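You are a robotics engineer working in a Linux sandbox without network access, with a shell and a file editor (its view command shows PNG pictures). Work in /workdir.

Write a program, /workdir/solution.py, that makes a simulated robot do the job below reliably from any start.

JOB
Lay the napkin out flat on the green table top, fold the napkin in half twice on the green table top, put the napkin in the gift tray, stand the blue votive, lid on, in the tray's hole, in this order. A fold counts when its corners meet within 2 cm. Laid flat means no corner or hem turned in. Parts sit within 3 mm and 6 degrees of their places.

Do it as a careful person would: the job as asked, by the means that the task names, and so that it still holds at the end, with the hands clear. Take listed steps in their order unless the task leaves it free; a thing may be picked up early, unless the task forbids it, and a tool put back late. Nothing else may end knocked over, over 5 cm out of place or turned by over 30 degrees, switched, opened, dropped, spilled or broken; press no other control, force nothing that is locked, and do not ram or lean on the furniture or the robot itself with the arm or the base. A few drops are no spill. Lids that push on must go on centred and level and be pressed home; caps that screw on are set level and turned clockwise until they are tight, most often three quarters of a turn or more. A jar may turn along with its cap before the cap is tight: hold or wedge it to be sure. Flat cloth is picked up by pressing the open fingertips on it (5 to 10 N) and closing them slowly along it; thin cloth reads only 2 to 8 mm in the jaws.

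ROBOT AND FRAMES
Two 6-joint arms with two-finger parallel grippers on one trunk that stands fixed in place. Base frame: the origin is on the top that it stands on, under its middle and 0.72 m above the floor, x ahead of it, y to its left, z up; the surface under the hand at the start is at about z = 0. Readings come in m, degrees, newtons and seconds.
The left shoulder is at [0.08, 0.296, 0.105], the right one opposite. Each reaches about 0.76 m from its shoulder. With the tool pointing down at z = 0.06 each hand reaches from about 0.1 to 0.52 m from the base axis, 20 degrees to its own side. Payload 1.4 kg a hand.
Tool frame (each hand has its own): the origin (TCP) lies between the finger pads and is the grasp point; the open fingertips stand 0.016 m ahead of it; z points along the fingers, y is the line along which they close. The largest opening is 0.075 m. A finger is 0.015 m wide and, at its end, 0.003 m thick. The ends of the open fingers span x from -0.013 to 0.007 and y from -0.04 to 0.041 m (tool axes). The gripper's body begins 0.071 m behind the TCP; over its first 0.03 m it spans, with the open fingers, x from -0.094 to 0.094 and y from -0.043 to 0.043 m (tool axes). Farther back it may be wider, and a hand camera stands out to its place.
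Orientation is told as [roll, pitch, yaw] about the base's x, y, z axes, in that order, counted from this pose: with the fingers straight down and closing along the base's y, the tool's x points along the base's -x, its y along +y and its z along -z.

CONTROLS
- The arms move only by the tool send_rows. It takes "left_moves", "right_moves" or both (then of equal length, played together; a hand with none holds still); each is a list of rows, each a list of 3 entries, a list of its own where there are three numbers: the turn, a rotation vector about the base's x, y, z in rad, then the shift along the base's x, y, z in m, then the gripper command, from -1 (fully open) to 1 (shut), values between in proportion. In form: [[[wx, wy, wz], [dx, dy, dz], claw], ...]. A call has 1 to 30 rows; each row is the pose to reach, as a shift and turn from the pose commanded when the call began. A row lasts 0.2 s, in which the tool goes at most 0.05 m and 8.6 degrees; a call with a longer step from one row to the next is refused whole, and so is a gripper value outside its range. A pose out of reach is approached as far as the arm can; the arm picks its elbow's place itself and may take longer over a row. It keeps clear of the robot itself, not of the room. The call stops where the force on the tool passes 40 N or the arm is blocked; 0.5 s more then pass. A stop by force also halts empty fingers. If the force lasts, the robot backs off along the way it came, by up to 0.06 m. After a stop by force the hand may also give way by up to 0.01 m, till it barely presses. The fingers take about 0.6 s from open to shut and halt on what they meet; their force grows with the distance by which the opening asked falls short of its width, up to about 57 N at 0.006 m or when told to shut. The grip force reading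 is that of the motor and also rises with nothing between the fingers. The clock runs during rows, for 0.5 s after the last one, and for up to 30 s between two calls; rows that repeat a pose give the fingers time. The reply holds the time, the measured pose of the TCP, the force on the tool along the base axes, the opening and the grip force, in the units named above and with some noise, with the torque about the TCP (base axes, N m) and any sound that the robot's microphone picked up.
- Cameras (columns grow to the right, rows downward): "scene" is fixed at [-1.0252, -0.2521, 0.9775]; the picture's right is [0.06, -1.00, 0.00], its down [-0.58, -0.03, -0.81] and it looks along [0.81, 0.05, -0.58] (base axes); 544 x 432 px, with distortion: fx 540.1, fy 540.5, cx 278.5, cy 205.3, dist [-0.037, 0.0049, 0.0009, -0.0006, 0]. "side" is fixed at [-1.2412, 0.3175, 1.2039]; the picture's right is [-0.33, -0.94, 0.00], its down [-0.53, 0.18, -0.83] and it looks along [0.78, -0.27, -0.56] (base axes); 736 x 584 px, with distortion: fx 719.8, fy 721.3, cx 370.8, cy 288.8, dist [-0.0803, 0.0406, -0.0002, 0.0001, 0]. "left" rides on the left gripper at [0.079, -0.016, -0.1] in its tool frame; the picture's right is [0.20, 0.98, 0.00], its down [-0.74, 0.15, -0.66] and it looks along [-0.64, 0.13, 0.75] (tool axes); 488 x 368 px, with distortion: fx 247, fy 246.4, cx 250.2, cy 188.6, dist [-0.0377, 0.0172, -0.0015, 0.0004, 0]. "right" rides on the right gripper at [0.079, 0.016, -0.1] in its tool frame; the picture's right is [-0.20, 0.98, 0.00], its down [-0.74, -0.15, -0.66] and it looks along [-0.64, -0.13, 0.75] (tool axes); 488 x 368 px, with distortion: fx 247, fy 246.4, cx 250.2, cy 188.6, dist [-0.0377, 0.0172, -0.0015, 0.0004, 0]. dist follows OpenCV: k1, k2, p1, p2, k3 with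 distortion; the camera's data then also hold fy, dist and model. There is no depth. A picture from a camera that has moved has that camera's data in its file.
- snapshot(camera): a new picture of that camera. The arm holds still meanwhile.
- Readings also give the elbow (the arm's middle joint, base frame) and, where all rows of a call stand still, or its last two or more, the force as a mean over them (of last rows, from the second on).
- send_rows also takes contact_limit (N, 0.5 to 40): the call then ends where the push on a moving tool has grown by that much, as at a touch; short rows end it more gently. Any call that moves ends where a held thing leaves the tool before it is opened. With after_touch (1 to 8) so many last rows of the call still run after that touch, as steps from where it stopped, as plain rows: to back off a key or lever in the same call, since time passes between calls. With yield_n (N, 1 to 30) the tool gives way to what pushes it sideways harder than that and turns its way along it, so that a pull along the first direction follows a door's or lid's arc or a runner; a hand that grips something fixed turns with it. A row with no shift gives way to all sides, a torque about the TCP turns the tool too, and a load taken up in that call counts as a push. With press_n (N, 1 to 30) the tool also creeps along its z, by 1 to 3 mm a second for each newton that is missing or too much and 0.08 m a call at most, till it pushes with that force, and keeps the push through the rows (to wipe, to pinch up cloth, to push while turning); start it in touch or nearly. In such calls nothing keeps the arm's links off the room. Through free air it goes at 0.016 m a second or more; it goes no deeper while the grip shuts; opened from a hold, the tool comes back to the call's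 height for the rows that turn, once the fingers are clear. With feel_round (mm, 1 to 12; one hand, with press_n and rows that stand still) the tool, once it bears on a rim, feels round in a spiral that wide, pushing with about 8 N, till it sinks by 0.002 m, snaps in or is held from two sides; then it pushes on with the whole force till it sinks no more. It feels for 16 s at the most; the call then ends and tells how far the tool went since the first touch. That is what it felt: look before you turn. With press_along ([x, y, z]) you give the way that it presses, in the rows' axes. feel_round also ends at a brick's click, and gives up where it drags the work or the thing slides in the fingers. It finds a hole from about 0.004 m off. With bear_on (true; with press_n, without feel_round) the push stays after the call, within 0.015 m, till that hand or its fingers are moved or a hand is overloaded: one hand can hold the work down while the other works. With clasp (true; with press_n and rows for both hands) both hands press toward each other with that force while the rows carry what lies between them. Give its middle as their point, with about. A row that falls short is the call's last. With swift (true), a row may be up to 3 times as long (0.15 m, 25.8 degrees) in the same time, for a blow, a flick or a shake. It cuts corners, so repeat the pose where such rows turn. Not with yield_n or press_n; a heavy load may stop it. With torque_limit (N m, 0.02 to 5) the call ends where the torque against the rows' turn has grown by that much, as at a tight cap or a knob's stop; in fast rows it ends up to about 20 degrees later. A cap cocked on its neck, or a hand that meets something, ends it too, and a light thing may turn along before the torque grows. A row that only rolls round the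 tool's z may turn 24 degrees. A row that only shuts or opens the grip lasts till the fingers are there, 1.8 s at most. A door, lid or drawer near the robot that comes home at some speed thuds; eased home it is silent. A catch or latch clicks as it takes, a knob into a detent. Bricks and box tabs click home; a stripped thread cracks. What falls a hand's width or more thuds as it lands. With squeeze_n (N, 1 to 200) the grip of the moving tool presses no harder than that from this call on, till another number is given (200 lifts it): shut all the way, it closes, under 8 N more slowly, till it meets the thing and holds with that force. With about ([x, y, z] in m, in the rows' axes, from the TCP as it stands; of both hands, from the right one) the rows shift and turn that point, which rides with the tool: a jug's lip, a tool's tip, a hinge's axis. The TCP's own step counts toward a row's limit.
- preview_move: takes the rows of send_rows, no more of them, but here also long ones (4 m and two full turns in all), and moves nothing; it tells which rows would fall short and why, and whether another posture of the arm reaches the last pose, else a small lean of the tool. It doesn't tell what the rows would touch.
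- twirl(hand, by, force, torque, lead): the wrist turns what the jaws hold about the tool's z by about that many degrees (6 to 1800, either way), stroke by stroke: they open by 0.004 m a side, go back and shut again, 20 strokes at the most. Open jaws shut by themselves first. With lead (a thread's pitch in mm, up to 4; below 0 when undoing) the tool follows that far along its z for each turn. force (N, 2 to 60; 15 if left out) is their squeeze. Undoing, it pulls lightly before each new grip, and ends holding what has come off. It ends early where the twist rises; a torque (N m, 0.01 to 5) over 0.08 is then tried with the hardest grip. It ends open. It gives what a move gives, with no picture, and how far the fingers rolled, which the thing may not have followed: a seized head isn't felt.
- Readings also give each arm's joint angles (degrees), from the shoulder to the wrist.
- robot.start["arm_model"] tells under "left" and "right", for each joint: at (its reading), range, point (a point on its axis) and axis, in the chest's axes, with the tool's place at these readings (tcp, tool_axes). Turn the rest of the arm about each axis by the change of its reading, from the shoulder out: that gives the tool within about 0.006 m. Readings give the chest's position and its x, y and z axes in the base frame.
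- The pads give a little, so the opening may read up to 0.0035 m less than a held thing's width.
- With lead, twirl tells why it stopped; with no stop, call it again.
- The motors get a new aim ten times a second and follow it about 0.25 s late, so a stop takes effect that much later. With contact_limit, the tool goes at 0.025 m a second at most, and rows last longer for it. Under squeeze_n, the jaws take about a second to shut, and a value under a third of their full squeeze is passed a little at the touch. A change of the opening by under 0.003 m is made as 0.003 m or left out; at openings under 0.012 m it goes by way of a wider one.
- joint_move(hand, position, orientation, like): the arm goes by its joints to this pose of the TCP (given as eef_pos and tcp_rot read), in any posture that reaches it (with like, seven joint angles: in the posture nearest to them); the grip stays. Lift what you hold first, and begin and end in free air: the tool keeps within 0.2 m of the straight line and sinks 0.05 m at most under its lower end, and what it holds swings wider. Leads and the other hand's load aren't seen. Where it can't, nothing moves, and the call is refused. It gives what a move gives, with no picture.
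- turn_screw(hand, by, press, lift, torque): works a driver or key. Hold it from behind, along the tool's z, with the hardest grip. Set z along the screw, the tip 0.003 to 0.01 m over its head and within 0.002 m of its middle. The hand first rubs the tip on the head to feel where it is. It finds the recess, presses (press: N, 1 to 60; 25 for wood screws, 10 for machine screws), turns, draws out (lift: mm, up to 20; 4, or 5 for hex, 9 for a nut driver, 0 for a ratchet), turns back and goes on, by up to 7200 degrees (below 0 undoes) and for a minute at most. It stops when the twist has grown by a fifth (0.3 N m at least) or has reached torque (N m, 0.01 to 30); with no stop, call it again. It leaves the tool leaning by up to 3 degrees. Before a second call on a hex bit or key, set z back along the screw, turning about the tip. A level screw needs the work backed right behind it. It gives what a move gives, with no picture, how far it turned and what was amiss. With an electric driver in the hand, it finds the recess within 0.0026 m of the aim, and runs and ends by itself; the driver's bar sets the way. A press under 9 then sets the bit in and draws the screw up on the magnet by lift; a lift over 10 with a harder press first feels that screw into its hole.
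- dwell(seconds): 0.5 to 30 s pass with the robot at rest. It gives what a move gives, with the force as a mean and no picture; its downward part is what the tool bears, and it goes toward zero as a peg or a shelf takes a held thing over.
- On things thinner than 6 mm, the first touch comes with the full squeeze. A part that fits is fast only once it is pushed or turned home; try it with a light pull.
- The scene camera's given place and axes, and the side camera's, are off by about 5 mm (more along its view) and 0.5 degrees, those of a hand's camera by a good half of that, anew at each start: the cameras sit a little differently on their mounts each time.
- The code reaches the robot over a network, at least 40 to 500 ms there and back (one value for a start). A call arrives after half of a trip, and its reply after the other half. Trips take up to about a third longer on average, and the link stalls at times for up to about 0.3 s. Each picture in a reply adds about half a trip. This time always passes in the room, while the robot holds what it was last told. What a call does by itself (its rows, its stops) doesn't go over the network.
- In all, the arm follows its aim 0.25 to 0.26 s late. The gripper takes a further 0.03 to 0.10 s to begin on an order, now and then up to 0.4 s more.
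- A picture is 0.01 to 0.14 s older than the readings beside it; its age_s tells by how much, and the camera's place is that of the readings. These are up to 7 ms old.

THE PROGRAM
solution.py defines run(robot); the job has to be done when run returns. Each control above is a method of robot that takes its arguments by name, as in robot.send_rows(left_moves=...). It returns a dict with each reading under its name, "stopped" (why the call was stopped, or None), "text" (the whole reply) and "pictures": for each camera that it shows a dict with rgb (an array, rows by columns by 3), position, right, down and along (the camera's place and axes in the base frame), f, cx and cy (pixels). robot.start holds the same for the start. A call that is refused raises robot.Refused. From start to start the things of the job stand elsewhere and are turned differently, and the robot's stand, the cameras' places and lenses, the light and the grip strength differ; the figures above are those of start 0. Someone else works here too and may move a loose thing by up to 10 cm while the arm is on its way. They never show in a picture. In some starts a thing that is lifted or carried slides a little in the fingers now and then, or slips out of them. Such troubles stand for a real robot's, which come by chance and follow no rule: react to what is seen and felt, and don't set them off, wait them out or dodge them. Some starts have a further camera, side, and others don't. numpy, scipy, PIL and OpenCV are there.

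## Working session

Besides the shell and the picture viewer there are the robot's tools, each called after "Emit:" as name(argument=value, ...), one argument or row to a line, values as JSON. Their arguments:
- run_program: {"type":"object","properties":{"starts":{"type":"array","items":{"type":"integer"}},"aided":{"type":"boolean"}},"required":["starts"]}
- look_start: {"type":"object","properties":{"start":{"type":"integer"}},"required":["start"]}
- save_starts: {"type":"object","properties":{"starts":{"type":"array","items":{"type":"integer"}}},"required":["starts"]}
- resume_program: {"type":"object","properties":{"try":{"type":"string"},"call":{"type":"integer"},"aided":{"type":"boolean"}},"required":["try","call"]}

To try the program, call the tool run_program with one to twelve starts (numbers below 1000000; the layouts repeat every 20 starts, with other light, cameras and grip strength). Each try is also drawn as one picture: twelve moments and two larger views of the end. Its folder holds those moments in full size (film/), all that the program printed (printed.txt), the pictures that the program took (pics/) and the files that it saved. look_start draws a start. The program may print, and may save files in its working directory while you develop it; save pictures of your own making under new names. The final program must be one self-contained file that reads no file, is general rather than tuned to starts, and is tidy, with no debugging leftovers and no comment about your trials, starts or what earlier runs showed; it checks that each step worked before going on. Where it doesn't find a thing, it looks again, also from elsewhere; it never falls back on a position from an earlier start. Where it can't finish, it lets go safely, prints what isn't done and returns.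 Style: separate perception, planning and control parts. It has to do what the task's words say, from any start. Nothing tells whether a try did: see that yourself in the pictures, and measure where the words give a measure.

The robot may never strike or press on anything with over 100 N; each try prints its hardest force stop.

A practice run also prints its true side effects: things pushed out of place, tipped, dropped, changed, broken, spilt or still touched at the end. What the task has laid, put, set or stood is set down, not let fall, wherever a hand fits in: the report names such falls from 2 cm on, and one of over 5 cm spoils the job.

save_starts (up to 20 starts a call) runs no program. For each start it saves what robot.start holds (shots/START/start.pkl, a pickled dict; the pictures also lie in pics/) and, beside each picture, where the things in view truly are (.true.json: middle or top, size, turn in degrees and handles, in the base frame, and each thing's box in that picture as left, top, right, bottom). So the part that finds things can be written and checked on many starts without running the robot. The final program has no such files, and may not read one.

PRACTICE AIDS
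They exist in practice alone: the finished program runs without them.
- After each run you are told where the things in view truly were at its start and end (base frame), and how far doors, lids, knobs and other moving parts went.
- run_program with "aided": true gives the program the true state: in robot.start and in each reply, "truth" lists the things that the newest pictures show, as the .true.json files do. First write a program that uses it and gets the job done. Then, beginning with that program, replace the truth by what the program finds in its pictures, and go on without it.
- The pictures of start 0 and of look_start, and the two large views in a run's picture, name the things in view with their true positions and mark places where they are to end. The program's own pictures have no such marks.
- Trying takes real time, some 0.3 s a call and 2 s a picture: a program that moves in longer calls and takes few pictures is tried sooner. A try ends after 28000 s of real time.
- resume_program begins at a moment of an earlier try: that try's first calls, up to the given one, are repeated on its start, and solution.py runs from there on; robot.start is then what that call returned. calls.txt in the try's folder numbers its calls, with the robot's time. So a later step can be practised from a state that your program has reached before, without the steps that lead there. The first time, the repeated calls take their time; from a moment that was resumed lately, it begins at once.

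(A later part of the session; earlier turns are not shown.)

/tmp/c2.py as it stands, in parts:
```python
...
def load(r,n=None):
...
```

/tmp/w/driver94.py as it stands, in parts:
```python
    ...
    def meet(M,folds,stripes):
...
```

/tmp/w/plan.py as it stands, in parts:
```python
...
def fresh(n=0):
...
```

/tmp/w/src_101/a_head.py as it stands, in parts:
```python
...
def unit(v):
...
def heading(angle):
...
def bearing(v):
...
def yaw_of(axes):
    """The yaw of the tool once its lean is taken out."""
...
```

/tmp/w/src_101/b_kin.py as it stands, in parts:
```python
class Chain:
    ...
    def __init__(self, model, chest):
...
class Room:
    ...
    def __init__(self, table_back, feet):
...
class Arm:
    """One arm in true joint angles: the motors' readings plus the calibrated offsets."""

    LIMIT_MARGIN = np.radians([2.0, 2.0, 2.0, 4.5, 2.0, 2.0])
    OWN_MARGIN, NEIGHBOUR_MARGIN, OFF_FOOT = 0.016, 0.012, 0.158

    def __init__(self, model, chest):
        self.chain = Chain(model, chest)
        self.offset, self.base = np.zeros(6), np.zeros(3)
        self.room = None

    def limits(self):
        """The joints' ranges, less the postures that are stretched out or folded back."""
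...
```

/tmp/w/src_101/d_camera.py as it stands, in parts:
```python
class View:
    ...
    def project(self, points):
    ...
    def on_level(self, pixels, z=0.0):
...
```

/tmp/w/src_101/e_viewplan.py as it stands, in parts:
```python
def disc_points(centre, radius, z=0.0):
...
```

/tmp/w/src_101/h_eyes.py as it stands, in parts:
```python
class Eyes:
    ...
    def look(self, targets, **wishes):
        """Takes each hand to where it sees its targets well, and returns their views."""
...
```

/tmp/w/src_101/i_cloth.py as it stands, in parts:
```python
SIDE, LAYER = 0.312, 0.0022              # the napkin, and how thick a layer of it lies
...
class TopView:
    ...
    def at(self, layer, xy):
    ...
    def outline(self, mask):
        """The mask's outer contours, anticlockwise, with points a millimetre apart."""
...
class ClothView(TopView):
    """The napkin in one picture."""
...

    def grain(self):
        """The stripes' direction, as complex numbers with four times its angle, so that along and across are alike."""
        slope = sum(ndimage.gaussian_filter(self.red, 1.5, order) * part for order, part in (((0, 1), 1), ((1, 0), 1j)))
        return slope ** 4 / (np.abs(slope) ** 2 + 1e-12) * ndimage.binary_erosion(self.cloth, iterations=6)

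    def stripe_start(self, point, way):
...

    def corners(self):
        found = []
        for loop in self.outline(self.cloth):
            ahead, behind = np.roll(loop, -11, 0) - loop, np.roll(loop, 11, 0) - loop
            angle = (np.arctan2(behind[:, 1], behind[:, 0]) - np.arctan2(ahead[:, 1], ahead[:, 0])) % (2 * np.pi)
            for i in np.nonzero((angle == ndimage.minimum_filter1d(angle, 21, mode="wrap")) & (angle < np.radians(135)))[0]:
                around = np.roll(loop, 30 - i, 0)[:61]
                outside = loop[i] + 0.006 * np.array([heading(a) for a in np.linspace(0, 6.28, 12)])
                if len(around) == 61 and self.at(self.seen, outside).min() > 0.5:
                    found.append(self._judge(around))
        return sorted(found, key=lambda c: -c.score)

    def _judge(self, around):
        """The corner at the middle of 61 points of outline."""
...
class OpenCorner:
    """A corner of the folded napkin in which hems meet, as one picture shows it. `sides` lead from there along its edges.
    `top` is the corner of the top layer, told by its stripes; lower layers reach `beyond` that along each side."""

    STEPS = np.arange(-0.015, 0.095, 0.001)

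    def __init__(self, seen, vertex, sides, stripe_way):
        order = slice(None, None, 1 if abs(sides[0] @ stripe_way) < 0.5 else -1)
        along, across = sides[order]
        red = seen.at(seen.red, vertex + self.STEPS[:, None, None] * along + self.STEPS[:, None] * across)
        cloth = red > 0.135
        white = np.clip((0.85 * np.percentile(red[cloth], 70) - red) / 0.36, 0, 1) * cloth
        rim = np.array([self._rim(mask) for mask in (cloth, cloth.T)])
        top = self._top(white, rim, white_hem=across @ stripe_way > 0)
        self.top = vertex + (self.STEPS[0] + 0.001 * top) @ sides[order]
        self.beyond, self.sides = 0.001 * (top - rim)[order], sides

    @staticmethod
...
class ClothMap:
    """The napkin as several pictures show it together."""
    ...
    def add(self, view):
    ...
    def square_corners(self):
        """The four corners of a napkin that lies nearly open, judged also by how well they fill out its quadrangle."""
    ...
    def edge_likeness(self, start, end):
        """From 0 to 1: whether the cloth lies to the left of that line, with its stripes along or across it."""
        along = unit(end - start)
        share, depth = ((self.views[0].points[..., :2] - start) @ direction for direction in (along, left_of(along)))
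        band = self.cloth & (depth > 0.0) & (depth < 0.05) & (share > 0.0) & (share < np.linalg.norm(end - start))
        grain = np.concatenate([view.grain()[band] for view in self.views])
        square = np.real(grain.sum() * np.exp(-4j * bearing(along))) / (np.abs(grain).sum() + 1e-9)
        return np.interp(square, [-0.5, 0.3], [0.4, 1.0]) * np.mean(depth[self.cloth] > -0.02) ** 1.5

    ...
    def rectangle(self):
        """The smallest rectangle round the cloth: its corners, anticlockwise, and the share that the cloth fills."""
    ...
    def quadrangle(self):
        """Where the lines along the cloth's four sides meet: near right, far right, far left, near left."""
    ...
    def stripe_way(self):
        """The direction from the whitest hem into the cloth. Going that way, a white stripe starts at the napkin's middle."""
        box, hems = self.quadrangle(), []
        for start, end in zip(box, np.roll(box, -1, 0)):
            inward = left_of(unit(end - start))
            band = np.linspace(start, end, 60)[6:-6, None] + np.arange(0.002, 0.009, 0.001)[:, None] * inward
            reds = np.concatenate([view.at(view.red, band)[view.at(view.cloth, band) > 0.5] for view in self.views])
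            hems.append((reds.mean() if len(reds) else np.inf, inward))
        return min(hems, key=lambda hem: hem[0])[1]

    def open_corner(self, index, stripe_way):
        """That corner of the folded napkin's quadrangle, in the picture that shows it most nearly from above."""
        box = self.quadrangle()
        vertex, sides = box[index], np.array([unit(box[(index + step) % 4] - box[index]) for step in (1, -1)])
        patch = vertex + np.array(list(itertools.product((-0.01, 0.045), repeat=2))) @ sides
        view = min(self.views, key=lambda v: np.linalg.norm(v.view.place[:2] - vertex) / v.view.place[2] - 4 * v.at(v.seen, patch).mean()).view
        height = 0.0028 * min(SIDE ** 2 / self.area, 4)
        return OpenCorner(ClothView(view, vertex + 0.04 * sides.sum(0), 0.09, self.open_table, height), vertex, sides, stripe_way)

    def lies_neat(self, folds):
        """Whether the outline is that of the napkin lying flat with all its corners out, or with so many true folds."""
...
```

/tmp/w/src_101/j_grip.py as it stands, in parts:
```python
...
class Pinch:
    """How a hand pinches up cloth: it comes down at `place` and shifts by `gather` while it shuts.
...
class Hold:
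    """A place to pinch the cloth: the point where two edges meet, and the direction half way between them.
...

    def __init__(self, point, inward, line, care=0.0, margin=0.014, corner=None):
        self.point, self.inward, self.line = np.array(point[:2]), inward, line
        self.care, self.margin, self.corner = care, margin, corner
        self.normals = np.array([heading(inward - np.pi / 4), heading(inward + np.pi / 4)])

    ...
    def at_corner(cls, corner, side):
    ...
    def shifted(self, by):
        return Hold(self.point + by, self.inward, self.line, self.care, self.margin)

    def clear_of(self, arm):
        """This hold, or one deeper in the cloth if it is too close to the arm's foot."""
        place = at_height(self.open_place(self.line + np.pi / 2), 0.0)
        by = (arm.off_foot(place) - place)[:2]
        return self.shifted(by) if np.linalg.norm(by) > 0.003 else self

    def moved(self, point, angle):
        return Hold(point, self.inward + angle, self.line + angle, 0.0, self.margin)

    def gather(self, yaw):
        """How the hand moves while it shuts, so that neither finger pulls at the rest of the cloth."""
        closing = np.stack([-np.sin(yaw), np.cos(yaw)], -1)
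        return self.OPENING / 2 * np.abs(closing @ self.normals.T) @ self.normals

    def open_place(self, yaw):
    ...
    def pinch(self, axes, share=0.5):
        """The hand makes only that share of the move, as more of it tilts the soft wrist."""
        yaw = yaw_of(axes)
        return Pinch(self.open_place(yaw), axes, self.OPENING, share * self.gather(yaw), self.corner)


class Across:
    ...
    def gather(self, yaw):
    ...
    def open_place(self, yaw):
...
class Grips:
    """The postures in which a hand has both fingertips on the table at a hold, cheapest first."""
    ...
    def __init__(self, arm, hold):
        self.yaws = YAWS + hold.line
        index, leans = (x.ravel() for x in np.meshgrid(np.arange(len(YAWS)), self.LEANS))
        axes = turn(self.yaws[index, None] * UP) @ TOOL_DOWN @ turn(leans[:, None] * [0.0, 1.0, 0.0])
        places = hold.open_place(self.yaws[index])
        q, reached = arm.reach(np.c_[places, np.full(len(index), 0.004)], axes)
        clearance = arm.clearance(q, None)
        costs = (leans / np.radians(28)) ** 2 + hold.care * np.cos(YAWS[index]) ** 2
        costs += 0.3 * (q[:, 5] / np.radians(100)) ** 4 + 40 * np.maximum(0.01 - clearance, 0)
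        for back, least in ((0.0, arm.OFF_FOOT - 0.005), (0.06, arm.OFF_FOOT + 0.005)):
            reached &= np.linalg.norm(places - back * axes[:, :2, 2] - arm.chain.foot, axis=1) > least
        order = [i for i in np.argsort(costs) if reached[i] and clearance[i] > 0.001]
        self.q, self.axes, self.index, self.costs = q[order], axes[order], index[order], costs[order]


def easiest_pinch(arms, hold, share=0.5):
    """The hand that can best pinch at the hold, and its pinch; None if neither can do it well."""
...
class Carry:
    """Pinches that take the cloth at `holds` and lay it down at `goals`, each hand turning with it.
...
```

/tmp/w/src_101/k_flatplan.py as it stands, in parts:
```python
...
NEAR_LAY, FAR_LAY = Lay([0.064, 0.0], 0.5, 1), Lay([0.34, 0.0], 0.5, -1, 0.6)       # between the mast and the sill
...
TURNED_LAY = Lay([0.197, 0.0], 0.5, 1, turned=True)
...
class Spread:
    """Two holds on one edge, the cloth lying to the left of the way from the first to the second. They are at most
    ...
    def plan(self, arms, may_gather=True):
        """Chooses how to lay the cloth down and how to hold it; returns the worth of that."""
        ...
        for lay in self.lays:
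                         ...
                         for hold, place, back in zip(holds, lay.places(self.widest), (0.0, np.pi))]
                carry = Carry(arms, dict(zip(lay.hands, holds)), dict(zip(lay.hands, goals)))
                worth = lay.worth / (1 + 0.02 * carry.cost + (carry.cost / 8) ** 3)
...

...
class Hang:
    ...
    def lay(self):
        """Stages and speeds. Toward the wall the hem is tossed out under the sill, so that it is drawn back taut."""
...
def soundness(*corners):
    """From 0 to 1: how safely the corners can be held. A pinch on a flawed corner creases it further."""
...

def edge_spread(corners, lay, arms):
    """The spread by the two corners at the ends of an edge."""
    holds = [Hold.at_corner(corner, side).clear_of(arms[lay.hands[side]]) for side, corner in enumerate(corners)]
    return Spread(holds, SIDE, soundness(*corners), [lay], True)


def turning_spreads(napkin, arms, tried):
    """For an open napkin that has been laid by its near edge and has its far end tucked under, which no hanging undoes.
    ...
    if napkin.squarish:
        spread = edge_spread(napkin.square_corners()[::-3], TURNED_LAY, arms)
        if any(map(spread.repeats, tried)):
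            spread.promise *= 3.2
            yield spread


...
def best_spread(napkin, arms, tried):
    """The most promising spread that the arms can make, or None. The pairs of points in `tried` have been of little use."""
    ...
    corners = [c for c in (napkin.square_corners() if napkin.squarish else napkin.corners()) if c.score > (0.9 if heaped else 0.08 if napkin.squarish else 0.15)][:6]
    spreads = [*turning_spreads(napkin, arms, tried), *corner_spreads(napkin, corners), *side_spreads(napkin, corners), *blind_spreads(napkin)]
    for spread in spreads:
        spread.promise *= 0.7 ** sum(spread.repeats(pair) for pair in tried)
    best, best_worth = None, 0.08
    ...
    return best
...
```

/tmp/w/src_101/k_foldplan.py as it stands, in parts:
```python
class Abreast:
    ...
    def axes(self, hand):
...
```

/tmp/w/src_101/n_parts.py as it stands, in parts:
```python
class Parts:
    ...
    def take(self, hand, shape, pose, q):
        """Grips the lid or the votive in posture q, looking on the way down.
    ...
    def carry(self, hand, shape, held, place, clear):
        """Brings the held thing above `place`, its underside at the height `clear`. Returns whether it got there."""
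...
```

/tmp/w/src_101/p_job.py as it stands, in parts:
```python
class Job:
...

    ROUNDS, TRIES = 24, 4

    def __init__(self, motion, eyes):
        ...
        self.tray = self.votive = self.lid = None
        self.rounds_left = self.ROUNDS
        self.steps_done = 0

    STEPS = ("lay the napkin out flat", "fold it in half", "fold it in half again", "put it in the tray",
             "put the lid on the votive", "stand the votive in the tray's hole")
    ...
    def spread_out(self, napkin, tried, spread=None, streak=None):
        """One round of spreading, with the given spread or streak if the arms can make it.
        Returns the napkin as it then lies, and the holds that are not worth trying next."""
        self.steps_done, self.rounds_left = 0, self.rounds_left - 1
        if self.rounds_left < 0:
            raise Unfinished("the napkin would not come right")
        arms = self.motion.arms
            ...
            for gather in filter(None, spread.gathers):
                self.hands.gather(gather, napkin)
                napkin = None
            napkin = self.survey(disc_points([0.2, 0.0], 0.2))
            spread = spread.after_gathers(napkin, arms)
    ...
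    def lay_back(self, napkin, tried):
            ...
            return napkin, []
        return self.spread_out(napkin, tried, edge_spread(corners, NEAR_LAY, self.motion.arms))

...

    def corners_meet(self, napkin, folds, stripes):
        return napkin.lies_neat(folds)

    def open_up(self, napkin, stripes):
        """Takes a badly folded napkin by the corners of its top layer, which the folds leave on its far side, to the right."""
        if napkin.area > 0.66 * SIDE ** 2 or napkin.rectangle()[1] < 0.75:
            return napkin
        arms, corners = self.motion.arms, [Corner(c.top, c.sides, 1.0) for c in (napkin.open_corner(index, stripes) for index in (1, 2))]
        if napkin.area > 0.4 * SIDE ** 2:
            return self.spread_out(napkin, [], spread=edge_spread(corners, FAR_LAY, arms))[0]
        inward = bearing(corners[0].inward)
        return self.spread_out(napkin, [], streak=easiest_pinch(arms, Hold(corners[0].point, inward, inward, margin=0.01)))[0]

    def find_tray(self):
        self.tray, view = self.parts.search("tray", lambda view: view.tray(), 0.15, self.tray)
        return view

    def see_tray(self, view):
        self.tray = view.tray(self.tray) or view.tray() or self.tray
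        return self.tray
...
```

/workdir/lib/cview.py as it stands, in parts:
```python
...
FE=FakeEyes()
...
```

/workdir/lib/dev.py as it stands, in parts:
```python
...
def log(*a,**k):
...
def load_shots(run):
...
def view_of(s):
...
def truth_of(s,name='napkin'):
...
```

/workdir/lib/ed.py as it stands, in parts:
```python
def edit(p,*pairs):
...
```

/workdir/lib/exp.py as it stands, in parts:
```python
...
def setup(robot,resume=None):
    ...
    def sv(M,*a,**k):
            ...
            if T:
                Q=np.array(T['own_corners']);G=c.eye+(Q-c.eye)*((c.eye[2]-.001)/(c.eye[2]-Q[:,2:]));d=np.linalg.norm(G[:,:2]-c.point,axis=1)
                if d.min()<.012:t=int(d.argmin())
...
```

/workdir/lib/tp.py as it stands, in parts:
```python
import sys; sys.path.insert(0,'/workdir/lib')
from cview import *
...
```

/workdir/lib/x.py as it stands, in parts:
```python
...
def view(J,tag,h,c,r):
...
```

View /workdir/view/a.png

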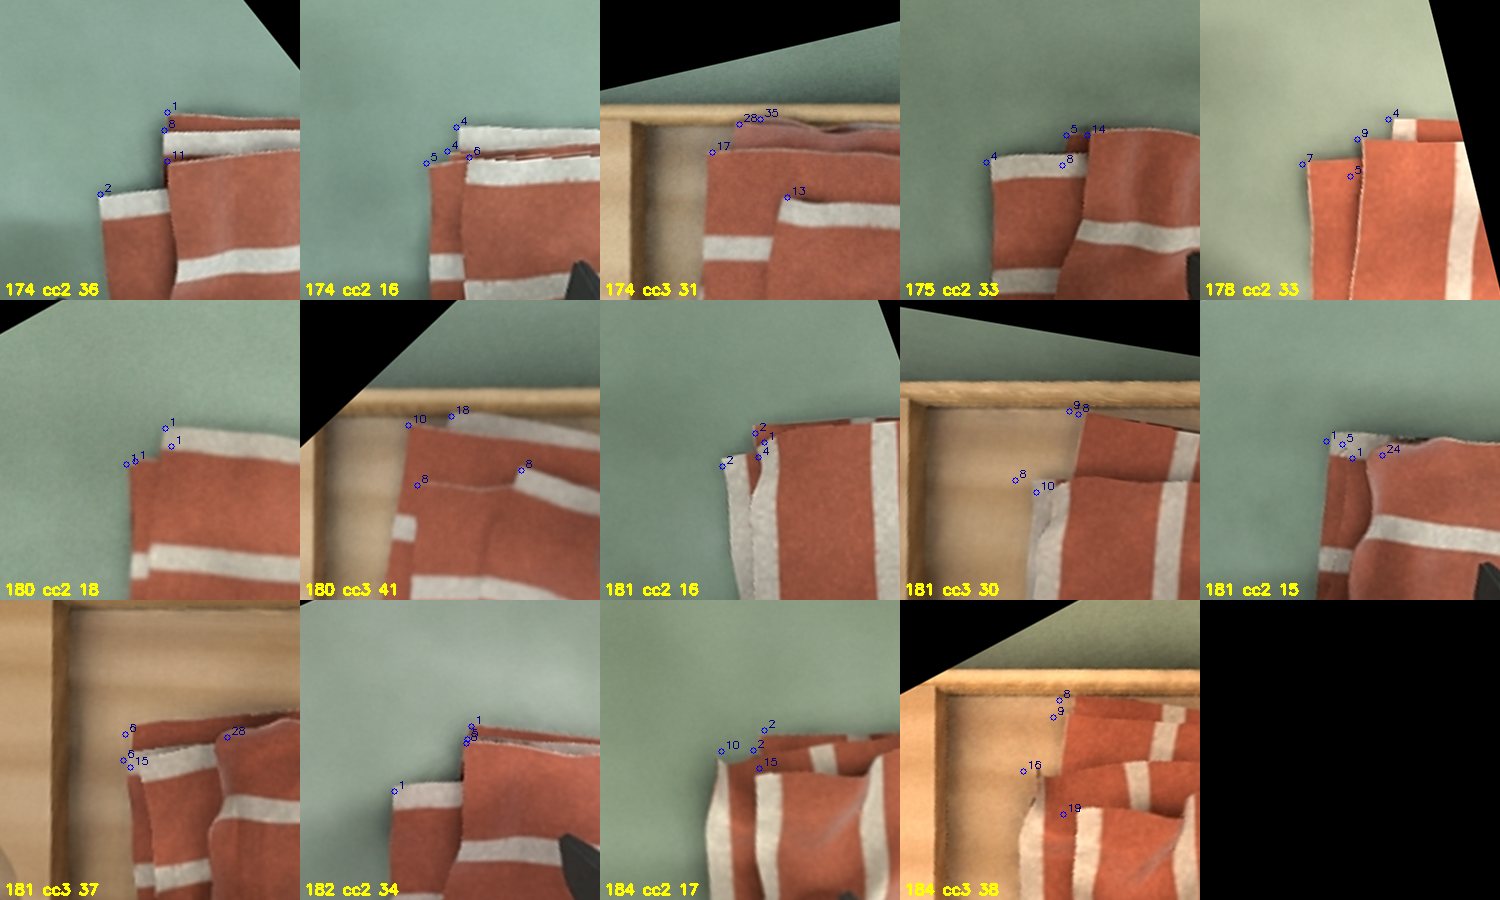

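```bash
cd /workdir; cat > /tmp/w/e1.py <<'E'
import sys; sys.path.insert(0,'/workdir/lib')
from ed import edit
edit('src/i_cloth.py',
('''    def corners(self):
        found = []
        for loop in self.outline(self.cloth):
            ahead, behind = np.roll(loop, -11, 0) - loop, np.roll(loop, 11, 0) - loop
            angle = (np.arctan2(behind[:, 1], behind[:, 0]) - np.arctan2(ahead[:, 1], ahead[:, 0])) % (2 * np.pi)
            for i in np.nonzero((angle == ndimage.minimum_filter1d(angle, 21, mode="wrap")) & (angle < np.radians(135)))[0]:
                around = np.roll(loop, 30 - i, 0)[:61]
                outside = loop[i] + 0.006 * np.array([heading(a) for a in np.linspace(0, 6.28, 12)])
                if len(around) == 61 and self.at(self.seen, outside).min() > 0.5:
                    found.append(self._judge(around))
        return sorted(found, key=lambda c: -c.score)
''','''    def tips(self, reach, widest):
        """The pointed places of the outline, judged over `reach` points each way: for each, the 61 points around it."""
        for loop in self.outline(self.cloth):
            ahead, behind = np.roll(loop, -reach, 0) - loop, np.roll(loop, reach, 0) - loop
            angle = (np.arctan2(behind[:, 1], behind[:, 0]) - np.arctan2(ahead[:, 1], ahead[:, 0])) % (2 * np.pi)
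            for i in np.nonzero((angle == ndimage.minimum_filter1d(angle, 2 * reach - 1, mode="wrap")) & (angle < widest))[0]:
                outside = loop[i] + 0.006 * np.array([heading(a) for a in np.linspace(0, 6.28, 12)])
                if len(loop) >= 61 and self.at(self.seen, outside).min() > 0.5:
                    yield np.roll(loop, 30 - i, 0)[:61]

    def corners(self):
        return sorted(map(self._judge, self.tips(11, np.radians(135))), key=lambda c: -c.score)
'''),
('''    `top` is the corner of the top layer, told by its stripes; lower layers reach `beyond` that along each side."""''',
 '''    `top` is the corner of the top layer, told by its stripes; `tips` are that and the corners that show in the outline."""'''),
('''        self.beyond, self.sides = 0.001 * (top - rim)[order], sides
''','''        tips = [around[30] for around in seen.tips(5, np.radians(142))]
        self.tips, self.sides = np.array([self.top] + [tip for tip in tips if np.linalg.norm(tip - vertex) < 0.05]), sides

    @property
    def spread(self):
        """How far apart the corners lie, along each of the two sides."""
        offsets = np.abs((self.tips[:, None] - self.tips) @ self.sides.T).reshape(-1, 2)
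        return max(offsets, key=np.linalg.norm)
'''))
E
python3 /tmp/w/e1.py; cat > /tmp/w/cce.py <<'E'
import sys; sys.path.insert(0,'/workdir/lib')
from dev import *
import re
D=pickle.load(open('/tmp/w/cc.pkl','rb'));out=[];ot=lambda p,eye:np.hypot(p[...,0],p[...,1])>.06
cache={};cnt={}
for o in D:
    s=o['shot'];k=int(s['tag'][2])
    if k==3:continue
    key=(o['run'],o['survey'][0]['tag'])
    if key not in cache:
        M=ClothMap([.2,0],(.26,.38),lambda p,eye:ot(p,eye)&(p[...,0]<.44))
        for x in o['survey']:M.add(view_of(x))
        L=[l for l in open(f"runs/{o['run']}/log.txt") if l.startswith(f'MEET {k}')];i=cnt[o['run'],k]=cnt.get((o['run'],k),-1)+1
        L=[l for l in L if not(k==1 and int(re.findall(r'\]\] (\d+)',l)[0])>200)]
        cache={key:(M,np.array(eval(L[i][L[i].rindex('['):]))/1000)}
    M,stripes=cache[key];box=M.quadrangle();idx=1 if s['cam']=='right' else 2
    v=view_of(s);Q=np.array(truth_of(s)['own_corners'])
    if k==1:Q=Q[np.argsort(-SIGN[s['cam']]*Q[:,1])[:2]]
    if k==2:
        pass
    vertex,sides=box[idx],np.array([unit(box[(idx+st)%4]-box[idx]) for st in(1,-1)])
    h=.0028*2*k*.7;seen=ClothView(v,vertex+.04*sides.sum(0),.09,M.open_table,h)
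    best=None
    st=stripes.copy()
    if k==1 and abs(st[0])>.5: pass
    c=OpenCorner(seen,vertex,sides,st)
    true=1000*cdist(Q[:,:2],Q[:,:2]).max();t3=1000*cdist(Q,Q).max()
    print(o['run'][-3:],k,s['cam'][0],'AB'[int(abs(stripes[0])>.5)],'true %.0f (%.0f) meas %.0f'%(true,t3,1000*np.linalg.norm(c.spread)),'toperr %.0f'%(1000*cdist([c.top],Q[:,:2]).min()),'<<<' if abs(true-1000*np.linalg.norm(c.spread))>5 else '')
    cc=Q[:,:2].mean(0);r=.05;n=200;g=(np.arange(n)/n-.5)*2*r
    P=np.dstack([cc[0]-g[:,None]+0*g,cc[1]-g[None]+0*g[:,None],np.full((n,n),h)])
    im=cv2.remap(s['pic']['rgb'],v.project(P).astype(np.float32),None,cv2.INTER_CUBIC);px=lambda q:(int((cc[1]-q[1])/2/r*n+n/2),int((cc[0]-q[0])/2/r*n+n/2))
    for p in Q:cv2.circle(im,px(v.on_level(v.project(p[None]),h)[0]),3,(0,0,255),1)
    for j,p in enumerate(c.tips):cv2.drawMarker(im,px(p),(255,255,0) if j else (0,255,0),1,6)
    cv2.putText(im,f"{o['run'][-3:]} {k} {true:.0f} {1000*np.linalg.norm(c.spread):.0f}",(4,n-6),0,.45,(255,255,0),1);out.append(im)
c=9
while len(out)%c:out.append(out[0]*0)
cv2.imwrite('/workdir/view/a.png',np.vstack([np.hstack(out[i:i+c]) for i in range(0,len(out),c)])[...,::-1])
E
time python3 /tmp/w/cce.py > /tmp/w/cce.txt; grep -c . /tmp/w/cce.txt; grep "<<<" /tmp/w/cce.txt
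```

```text
41
174 2 l B true 36 (36) meas 31 toperr 5 <<<
176 1 l A true 20 (20) meas 9 toperr 8 <<<
176 1 r A true 15 (16) meas 4 toperr 7 <<<
177 1 r A true 13 (13) meas 4 toperr 3 <<<
180 1 l B true 17 (23) meas 10 toperr 5 <<<
181 1 r B true 7 (9) meas 0 toperr 5 <<<
182 1 l A true 3 (7) meas 8 toperr 6 <<<
182 1 r A true 4 (5) meas 18 toperr 15 <<<
182 2 l A true 34 (34) meas 40 toperr 23 <<<
183 1 r A true 18 (20) meas 2 toperr 4 <<<
184 1 r A true 10 (14) meas 1 toperr 5 <<<
real	0m11.532s
user	0m11.501s
sys	0m0.238s
```

View /workdir/view/a.png

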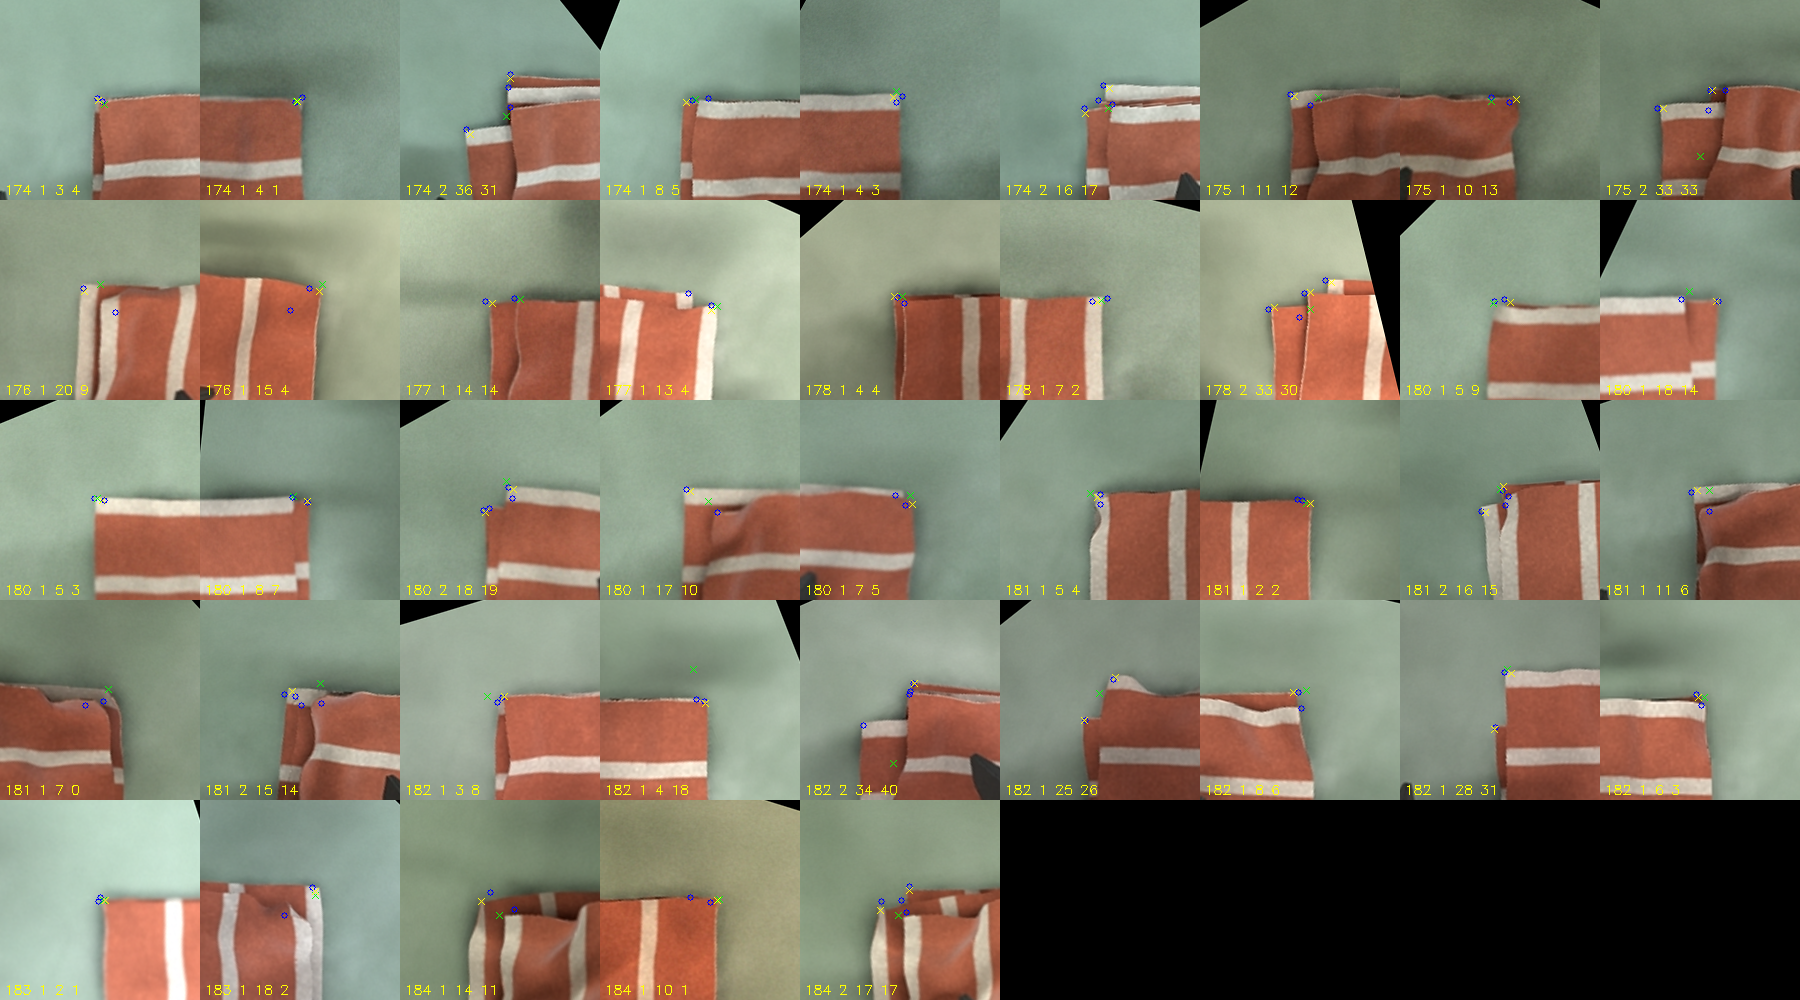

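```bash
cd /workdir; for r in runs/094_start*; do grep -A8 "PRESS" $r/log.txt | grep "PRESS\|pinch r" | awk -v R=${r##*start} '{printf "%s ", ($1=="PRESS"? "\n"R" "$2 : $(NF-3))}'; done; echo; grep -h "^MEET 2" runs/094_start*/log.txt | tr '\n' ';'; cat /tmp/w/plan.py | head -40; grep -n "def holds_napkin" -A16 src/i_things.py; grep -n "def napkin_points" -A10 src/i_things.py; sed -n 1,22p src/i_things.py
```

```text
174 12 0.002 
174 7.5 0.0023 
175 12 0.0021 
178 7.5 0.003 
180 12 0.0067 
181 7.5 0.0026 
181 12 0.0026 
182 7.5 0.0021 
184 12 0.003 
MEET 2 False 36 B [1000, -7];MEET 2 True 16 B [-999, 37];MEET 2 False 33 B [995, -104];MEET 2 True 33 A [12, 1000];MEET 2 True 18 B [-999, -43];MEET 2 True 16 A [41, -999];MEET 2 True 15 B [1000, 24];MEET 2 False 34 A [-7, -1000];MEET 2 True 17 A [-101, -995];"""plans on saved surveys, played on the kinematic fake"""
import sys;sys.path.insert(0,'/workdir/lib')
import os;os.chdir('/tmp/w')
from x import *
from fake import *
from cview import FE
def fresh(n=0):
    F=Fake(n);J=setup(F);verbose(J.motion);J.eyes.calibration.fit=lambda:None;J.eyes.calibration.KEPT=999;J.eyes.room.table_back=.448
    for a in J.motion.arms.values():a.offset*=0;a.base*=0
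    J.hands.look_again=lambda *a:True;J.diagnose=False
    return J
def maps(run):
    S=load_shots(run);tags=[]
    for s in S:
        if s['tag'] not in tags and s['tag'][:1]=='s' and s['tag'][1:].isdigit():tags.append(s['tag'])
    for t in tags:
        M=ClothMap([.2,0],.4,FE.open_table)
        for s in S:
            if s['tag']==t and s['cam']!='scene':M.add(view_of(s))
        yield t,M
if __name__=='__main__':
    open('log.txt','w')
    for run in sys.argv[1:]:
        for t,M in maps(run):
            J=fresh();t0=time.time();sp=best_spread(M,J.motion.arms,[]);log('==',run,t,'area %.2f'%(M.area/SIDE**2),'plan %.1fs'%(time.time()-t0))
            if sp:J.hands.spread(sp,M)
            else:log('none')
    print(''.join(l for l in open('log.txt') if 'OK' not in l))
173:    def holds_napkin(self, tray):
174-        """Whether the napkin is seen in the tray's compartment, and nowhere else."""
175-        points = (self.napkin_points(0.013) - tray.place) @ tray.axes - BED_MIDDLE
176-        return len(points) > 1500 and np.mean(np.abs(points[:, :2]) > BED_SIZE / 2 + 0.002) < 0.01
177-
178-    def hole(self, tray):
179-        """The middle of the hole's rim; None if it is not seen."""
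180-        pose = fit_outline(self.view, self.darkness, self.CONTRAST, HOLE, Pose(tray.at(HOLE_MIDDLE)), 0.2 * self.SLIDING, (6, 4, 4))
181-        return pose if pose.fit > 0.7 else None
168:    def napkin_points(self, z):
169-        """A point at that height for each pixel that shows the napkin's colour."""
170-        pixels = np.argwhere(ndimage.binary_opening(self._on_table(self.view.colours.orange, z)))[:, ::-1]
171-        return self.view.on_level(pixels, z) if len(pixels) else np.zeros((0, 3))
172-
173-    def holds_napkin(self, tray):
174-        """Whether the napkin is seen in the tray's compartment, and nowhere else."""
175-        points = (self.napkin_points(0.013) - tray.place) @ tray.axes - BED_MIDDLE
176-        return len(points) > 1500 and np.mean(np.abs(points[:, :2]) > BED_SIZE / 2 + 0.002) < 0.01
177-
178-    def hole(self, tray):
def rings(profile):
    """Points of a round thing, from pairs of radius and height."""
    return np.array([at_height(r * heading(a), z) for r, z in profile for a in np.radians(np.arange(0, 360, 7.5))])


VOTIVE_RADIUS, VOTIVE_HEIGHT, LID_SEAT = 0.027, 0.054, 0.048      # the lid's underside stands at LID_SEAT
FIN_RADIUS, FIN_THICKNESS, FIN_MIDDLE = 0.012, 0.0076, 0.018
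TRAY_SIZE, TRAY_FLOOR = np.array([0.29, 0.21, 0.028]), 0.005      # the tray's x points to the end with the hole
HOLE_RADIUS, HOLE_MIDDLE = 0.028, np.array([0.1025, 0.0, 0.024])
BED_MIDDLE, BED_SIZE = np.array([-0.037, 0.0, TRAY_FLOOR]), np.array([0.202, 0.196])

VOTIVE = rings([(0.017, 0.0), (0.0225, 0.005), (VOTIVE_RADIUS, 0.019), (VOTIVE_RADIUS, VOTIVE_HEIGHT)])
LID = rings([(VOTIVE_RADIUS, 0.007), (VOTIVE_RADIUS, 0.011)])
SHUT_VOTIVE = np.vstack([VOTIVE, LID + UP * (LID_SEAT - 0.001)])
HOLE = rings([(HOLE_RADIUS, 0.0)])
TRAY = np.array(list(itertools.product((-0.5, 0.5), (-0.5, 0.5), (0.0, 1.0)))) * TRAY_SIZE


def outline_samples(pixels, step=3.0):
    """Places along the convex hull of the pixels: the two pixels that each lies between, and how far along."""
    hull = cv2.convexHull(pixels.astype(np.float32), returnPoints=False)[:, 0]
    after = np.roll(hull, -1)
```

```bash
cd /workdir; cat > /tmp/w/e1.py <<'E'
import sys; sys.path.insert(0,'/workdir/lib')
from ed import edit
edit('src/i_cloth.py',
('''    def grain(self):
        """The stripes' direction, as complex numbers with four times its angle, so that along and across are alike."""
        slope = sum(ndimage.gaussian_filter(self.red, 1.5, order) * part for order, part in (((0, 1), 1), ((1, 0), 1j)))
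        return slope ** 4 / (np.abs(slope) ** 2 + 1e-12) * ndimage.binary_erosion(self.cloth, iterations=6)
''','''    def grain(self, times):
        """The direction across the stripes, as complex numbers with so many times its angle; with four, along and across are alike."""
        slope = sum(ndimage.gaussian_filter(self.red, 1.5, order) * part for order, part in (((0, 1), 1), ((1, 0), 1j)))
        return np.abs(slope) ** 2 * np.exp(1j * times * np.angle(slope)) * ndimage.binary_erosion(self.cloth, iterations=6)
'''),
("view.grain()[band]","view.grain(4)[band]"),
('''        """The direction from the whitest hem into the cloth. Going that way, a white stripe starts at the napkin's middle."""
        box, hems = self.quadrangle(), []
''','''        """The direction from the white hem into the cloth. Going that way, a white stripe starts at the napkin's middle."""
        box, hems = self.quadrangle(), []
        across = heading(np.angle(sum(view.grain(2).sum() for view in self.views)) / 2)
'''),
('''            hems.append((reds.mean() if len(reds) else np.inf, inward))
''','''            hems.append((reds.mean() if len(reds) and abs(inward @ across) > 0.5 else np.inf, inward))
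'''),
('''    def open_corner(self, index, stripe_way):
        """That corner of the folded napkin's quadrangle, in the picture that shows it most nearly from above."""
''','''    def open_corner(self, index, stripe_way, view=None):
        """That corner of the folded napkin's quadrangle, in the given picture or the one that shows it most nearly from above."""
'''),
('''        view = min(self.views, key=lambda v: np.linalg.norm(v.view.place[:2] - vertex) / v.view.place[2] - 4 * v.at(v.seen, patch).mean()).view
        height = 0.0028 * min(SIDE ** 2 / self.area, 4)
''','''        view = view or min(self.views, key=lambda v: np.linalg.norm(v.view.place[:2] - vertex) / v.view.place[2]
                           - 4 * v.at(v.seen, patch).mean()).view
        height = LAYER * min(SIDE ** 2 / self.area, 4)
'''),
('''        """How far apart the corners lie, along each of the two sides."""
        offsets = np.abs((self.tips[:, None] - self.tips) @ self.sides.T).reshape(-1, 2)
        return max(offsets, key=np.linalg.norm)
''','''        """How far apart the corners lie."""
        return cdist(self.tips, self.tips).max()
'''))
edit('src/b_kin.py',("0.016, 0.012, 0.158","0.016, 0.012, 0.163"))
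edit('src/j_grip.py',("((0.0, arm.OFF_FOOT - 0.005), (0.06, arm.OFF_FOOT + 0.005))","((0.0, arm.OFF_FOOT - 0.003), (0.06, arm.OFF_FOOT))"),
("return self.shifted(by) if np.linalg.norm(by) > 0.003 else self","return self.shifted(by) if np.linalg.norm(by) > 0.002 and by @ heading(self.inward) > 0 else self"),
('''    def __init__(self, point, inward, line, care=0.0, margin=0.014, corner=None):
        self.point, self.inward, self.line = np.array(point[:2]), inward, line
''','''    def __init__(self, point, inward, line, care=0.0, margin=0.014, corner=None, opening=OPENING):
        self.point, self.inward, self.line, self.opening = np.array(point[:2]), inward, line, opening
'''),
("return Hold(self.point + by, self.inward, self.line, self.care, self.margin)","return Hold(self.point + by, self.inward, self.line, self.care, self.margin, None, self.opening)"),
("return Hold(point, self.inward + angle, self.line + angle, 0.0, self.margin)","return Hold(point, self.inward + angle, self.line + angle, 0.0, self.margin, None, self.opening)"),
("return self.OPENING / 2 * np.abs(closing","return self.opening / 2 * np.abs(closing"),
("return Pinch(self.open_place(yaw), axes, self.OPENING, share * self.gather(yaw), self.corner)","return Pinch(self.open_place(yaw), axes, self.opening, share * self.gather(yaw), self.corner)"))
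edit('src/k_flatplan.py',
('''def edge_spread(corners, lay, arms):
    """The spread by the two corners at the ends of an edge."""
    holds = [Hold.at_corner(corner, side).clear_of(arms[lay.hands[side]]) for side, corner in enumerate(corners)]
    return Spread(holds, SIDE, soundness(*corners), [lay], True)
''','''def edge_spread(corners, lay):
    """The spread by the two corners at the ends of an edge."""
    return Spread([Hold.at_corner(corner, side) for side, corner in enumerate(corners)], SIDE, soundness(*corners), [lay], True)


def top_hold(corner, side):
    """A hold on only the top layer at an open corner: narrow, and well away from the edges of the layers under it."""
    return Hold(corner.top + 0.008 * corner.sides[1 - side], bearing(corner.sides.sum(0)), bearing(corner.sides[side]), 2.5, 0.011, opening=0.033)
'''),
("def turning_spreads(napkin, arms, tried):","def turning_spreads(napkin, tried):"),
("napkin.square_corners()[::-3], TURNED_LAY, arms)","napkin.square_corners()[::-3], TURNED_LAY)"),
("[*turning_spreads(napkin, arms, tried)","[*turning_spreads(napkin, tried)"),
("            spread.promise *= 3.2\n","            spread.promise *= 7.5\n"),
("spread.promise *= 0.7 ** sum(","spread.promise *= 0.3 ** sum("),
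("carry = Carry(arms, dict(zip(lay.hands, holds)), dict(zip(lay.hands, goals)))",
 "carry = Carry(arms, {h: hold.clear_of(arms[h]) for h, hold in zip(lay.hands, holds)}, dict(zip(lay.hands, goals)))"))
s=open('src/p_job.py').read()
a=s.index('    def corners_meet');b=s.index('    def find_tray')
s=s[:a]+'''    def corners_meet(self, napkin, folds, stripes):
        """Judges a fold by its outline, and from close by at each place where corners are to meet."""
        if not napkin.lies_neat(folds):
            return False
        box, places = napkin.quadrangle(), {"right": 1, "left": 2} if folds == 1 else {"right": 1}
        views = self.eyes.look({h: disc_points(box[index], 0.045) for h, index in places.items()}, lowest=0.06, sharp=1300)
        return all(napkin.open_corner(index, stripes, view).spread < self.SPREADS[folds - 1] for index, view in zip(places.values(), views))

    def open_up(self, napkin, stripes):
        """Takes a badly folded napkin by the corners of its top layer, which the folds leave on its far side, to the right."""
        if napkin.area < 0.4 * SIDE ** 2 and napkin.rectangle()[1] > 0.75:
            return self.spread_out(napkin, [], streak=easiest_pinch(self.motion.arms, top_hold(napkin.open_corner(1, stripes), 0)))[0]
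        for _ in range(2):
            if 0.4 < napkin.area / SIDE ** 2 < 0.66 and napkin.rectangle()[1] > 0.82:
                holds = [top_hold(napkin.open_corner(1 + side, stripes), side) for side in (0, 1)]
                napkin = self.spread_out(napkin, [], spread=Spread(holds, SIDE, 1.0, [FAR_LAY], True))[0]
        return napkin

'''+s[b:]
open('src/p_job.py','w').write(s)
edit('src/p_job.py',
("    ROUNDS, TRIES = 24, 4\n","    PATIENCE, TRIES = 6500, 4        # seconds for getting the napkin right; tries of any other step\n    SPREADS = 0.017, 0.0185          # the most that corners may be seen apart after each fold\n"),
("        self.rounds_left = self.ROUNDS\n",""),
('''        self.steps_done, self.rounds_left = 0, self.rounds_left - 1
        if self.rounds_left < 0:
''','''        self.steps_done = 0
        if self.motion.reply["clock"] > self.PATIENCE:
'''),
("edge_spread(corners, NEAR_LAY, self.motion.arms))","edge_spread(corners, NEAR_LAY))"),
("                napkin = None\n",""),
('''                self.hands.gather(gather, napkin)
''','''                self.hands.gather(gather, napkin)
                napkin = None
'''))
E
python3 /tmp/w/e1.py; cat > /tmp/w/t1.py <<'E'
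import sys;sys.path.insert(0,'/tmp/w')
from plan import *
open('log.txt','w');J=fresh();arms=J.motion.arms
for run,tag in (('094_start182','s5'),('094_start182','s6'),('094_start182','s7'),('094_start183','s6'),('094_start183','s7'),('094_start183','s8'),('094_start184','s2'),('094_start184','s9'),('094_start181','s19'),('094_start175','s21')):
    M=ClothMap([.2,0],(.26,.38),FE.open_table)
    for s in load_shots(run):
        if s['tag']==tag and s['cam']!='scene':M.add(view_of(s))
    a=M.area/SIDE**2
    if tag=='s5':st=M.stripe_way();print(st)
    if .4<a<.66:
        holds=[top_hold(M.open_corner(1+side,st),side) for side in(0,1)];sp=Spread(holds,SIDE,1.,[FAR_LAY],True);w=sp.plan(arms)
        print(run,tag,'top',round(w,2),sp.carry and [(mm(p.place),round(np.degrees(np.arcsin(p.axes[2,0]))),round(np.degrees(yaw_of(p.axes)))) for p in sp.carry.take.values()])
    if a<.4:print(run,tag,'streak',easiest_pinch(arms,top_hold(M.open_corner(1,st),0))[1].place);continue
    sp=best_spread(M,arms,[NEAR_LAY.places(SIDE)]);print(run,tag,'%.2f'%a,sp and (sp.lay.trail+sp.lay.turned,round(sp.promise,2),round(sp.carry.cost,1),[(mm(p.place),round(np.degrees(np.arcsin(p.axes[2,0])))) for p in sp.carry.take.values()]))
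g=Grips(arms['left'],Hold([.28,.153],R(-135),R(-90),2.5,.009));print([(round(np.degrees(np.arcsin(a[2,0]))),round(np.degrees(yaw_of(a))),round(c,2)) for a,c in list(zip(g.axes,g.costs))[:12]])
E
time python3 /tmp/w/t1.py; sed -n '/^class Room/,/^class Arm/p' src/b_kin.py
```

```text
[ 0.999 -0.052]
094_start182 s5 0.99 (2, np.float64(2.25), 0.5, [([87, 110], 8), ([66, -137], 8)])
094_start182 s6 top 0.55 [([259, 123], -8, -14), ([260, -128], -8, 16)]
094_start182 s6 0.51 (1, np.float64(1.58), 0.3, [([137, 131], 0), ([138, -132], 0)])
094_start182 s7 streak [ 0.25  -0.095]
094_start183 s6 top 0.55 [([246, 129], -8, -16), ([243, -118], 0, 14)]
094_start183 s6 0.52 (1, np.float64(1.7), 0.2, [([136, 132], 0), ([131, -133], 0)])
094_start183 s7 top 0.5 [([319, 89], -24, -15), ([301, -135], -24, 15)]
094_start183 s7 0.51 (1, np.float64(1.67), 0.2, [([198, 127], 0), ([199, -139], 0)])
094_start183 s8 top 0.56 [([195, 126], 0, 10), ([162, -114], 0, 10)]
094_start183 s8 0.49 (-1, np.float64(0.94), 2.1, [([203, 119], 0), ([187, -130], 0)])
094_start184 s2 0.90 (2, np.float64(2.25), 0.4, [([57, 110], -8), ([68, -138], 8)])
094_start184 s9 0.89 (2, np.float64(1.33), 0.4, [([94, 104], 8), ([85, -138], 0)])
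094_start181 s19 0.91 (1, np.float64(1.59), 1.0, [([70, -93], -16), ([269, -107], -8)])
094_start175 s21 0.99 (2, np.float64(2.25), 0.3, [([68, 114], 0), ([73, -138], 8)])
[(-8, -15, np.float64(0.28)), (-16, 0, np.float64(0.33)), (-8, 15, np.float64(0.35)), (-8, 0, np.float64(0.37)), (-16, -15, np.float64(0.5)), (-16, 15, np.float64(0.52)), (-8, -30, np.float64(0.71)), (8, -165, np.float64(0.71)), (-24, 0, np.float64(0.74)), (-8, 30, np.float64(0.77)), (16, -165, np.float64(0.88)), (-24, -15, np.float64(0.9))]
class Room:
    """What the links must keep off: the table, the wall with its sill, the mast and the arms' feet."""

    SILL_DEPTH, WALL_GAP = 0.058, 0.012
    MAST_FOOT_RADIUS = 0.05

    def __init__(self, table_back, feet):
        self.table_back = table_back
        posts = [([0.014, 0.0, 0.03], [-0.19, 0.0, 0.56], 0.03), (np.zeros(3), UP * 0.008, self.MAST_FOOT_RADIUS)]
        posts += [(at_height(f, 0.0), at_height(f, 0.1), 0.06) for f in feet]
        self.roots, self.tops, self.radii = (np.array(column, float) for column in zip(*posts))
        self.margins = np.r_[0.003, 0.008, [0.016] * len(posts)]

    def gaps(self, centres, read_centres):
        """Room left between each centre and each obstacle, and the direction that leads away from it.
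        The robot keeps off its own parts by where its motors read the centres to be."""
        span, offset = self.tops - self.roots, read_centres[..., None, :] - self.roots
        offset = offset - span * np.clip(np.sum(offset * span, -1) / np.sum(span * span, -1), 0, 1)[..., None]
        length = np.linalg.norm(offset, axis=-1)
        rise = np.clip((centres[..., 2] - 0.075) / 0.07, 0, 1)        # under the sill there is room up to the wall
        depth = self.WALL_GAP + (self.SILL_DEPTH - self.WALL_GAP) * rise * rise * (3 - 2 * rise)
        slope = (self.SILL_DEPTH - self.WALL_GAP) * 6 * rise * (1 - rise) / 0.07
        planes = np.stack([centres[..., 2], self.table_back - depth - centres[..., 0]], -1)
        normals = np.stack([np.broadcast_to(UP, centres.shape), [-1.0, 0.0, 0.0] - slope[..., None] * UP], -2)
        return (np.concatenate([planes, length - self.radii], -1) - self.margins,
                np.concatenate([normals, offset / length[..., None]], -2))


class Arm:
real	0m18.034s
user	0m17.120s
sys	0m1.159s
```

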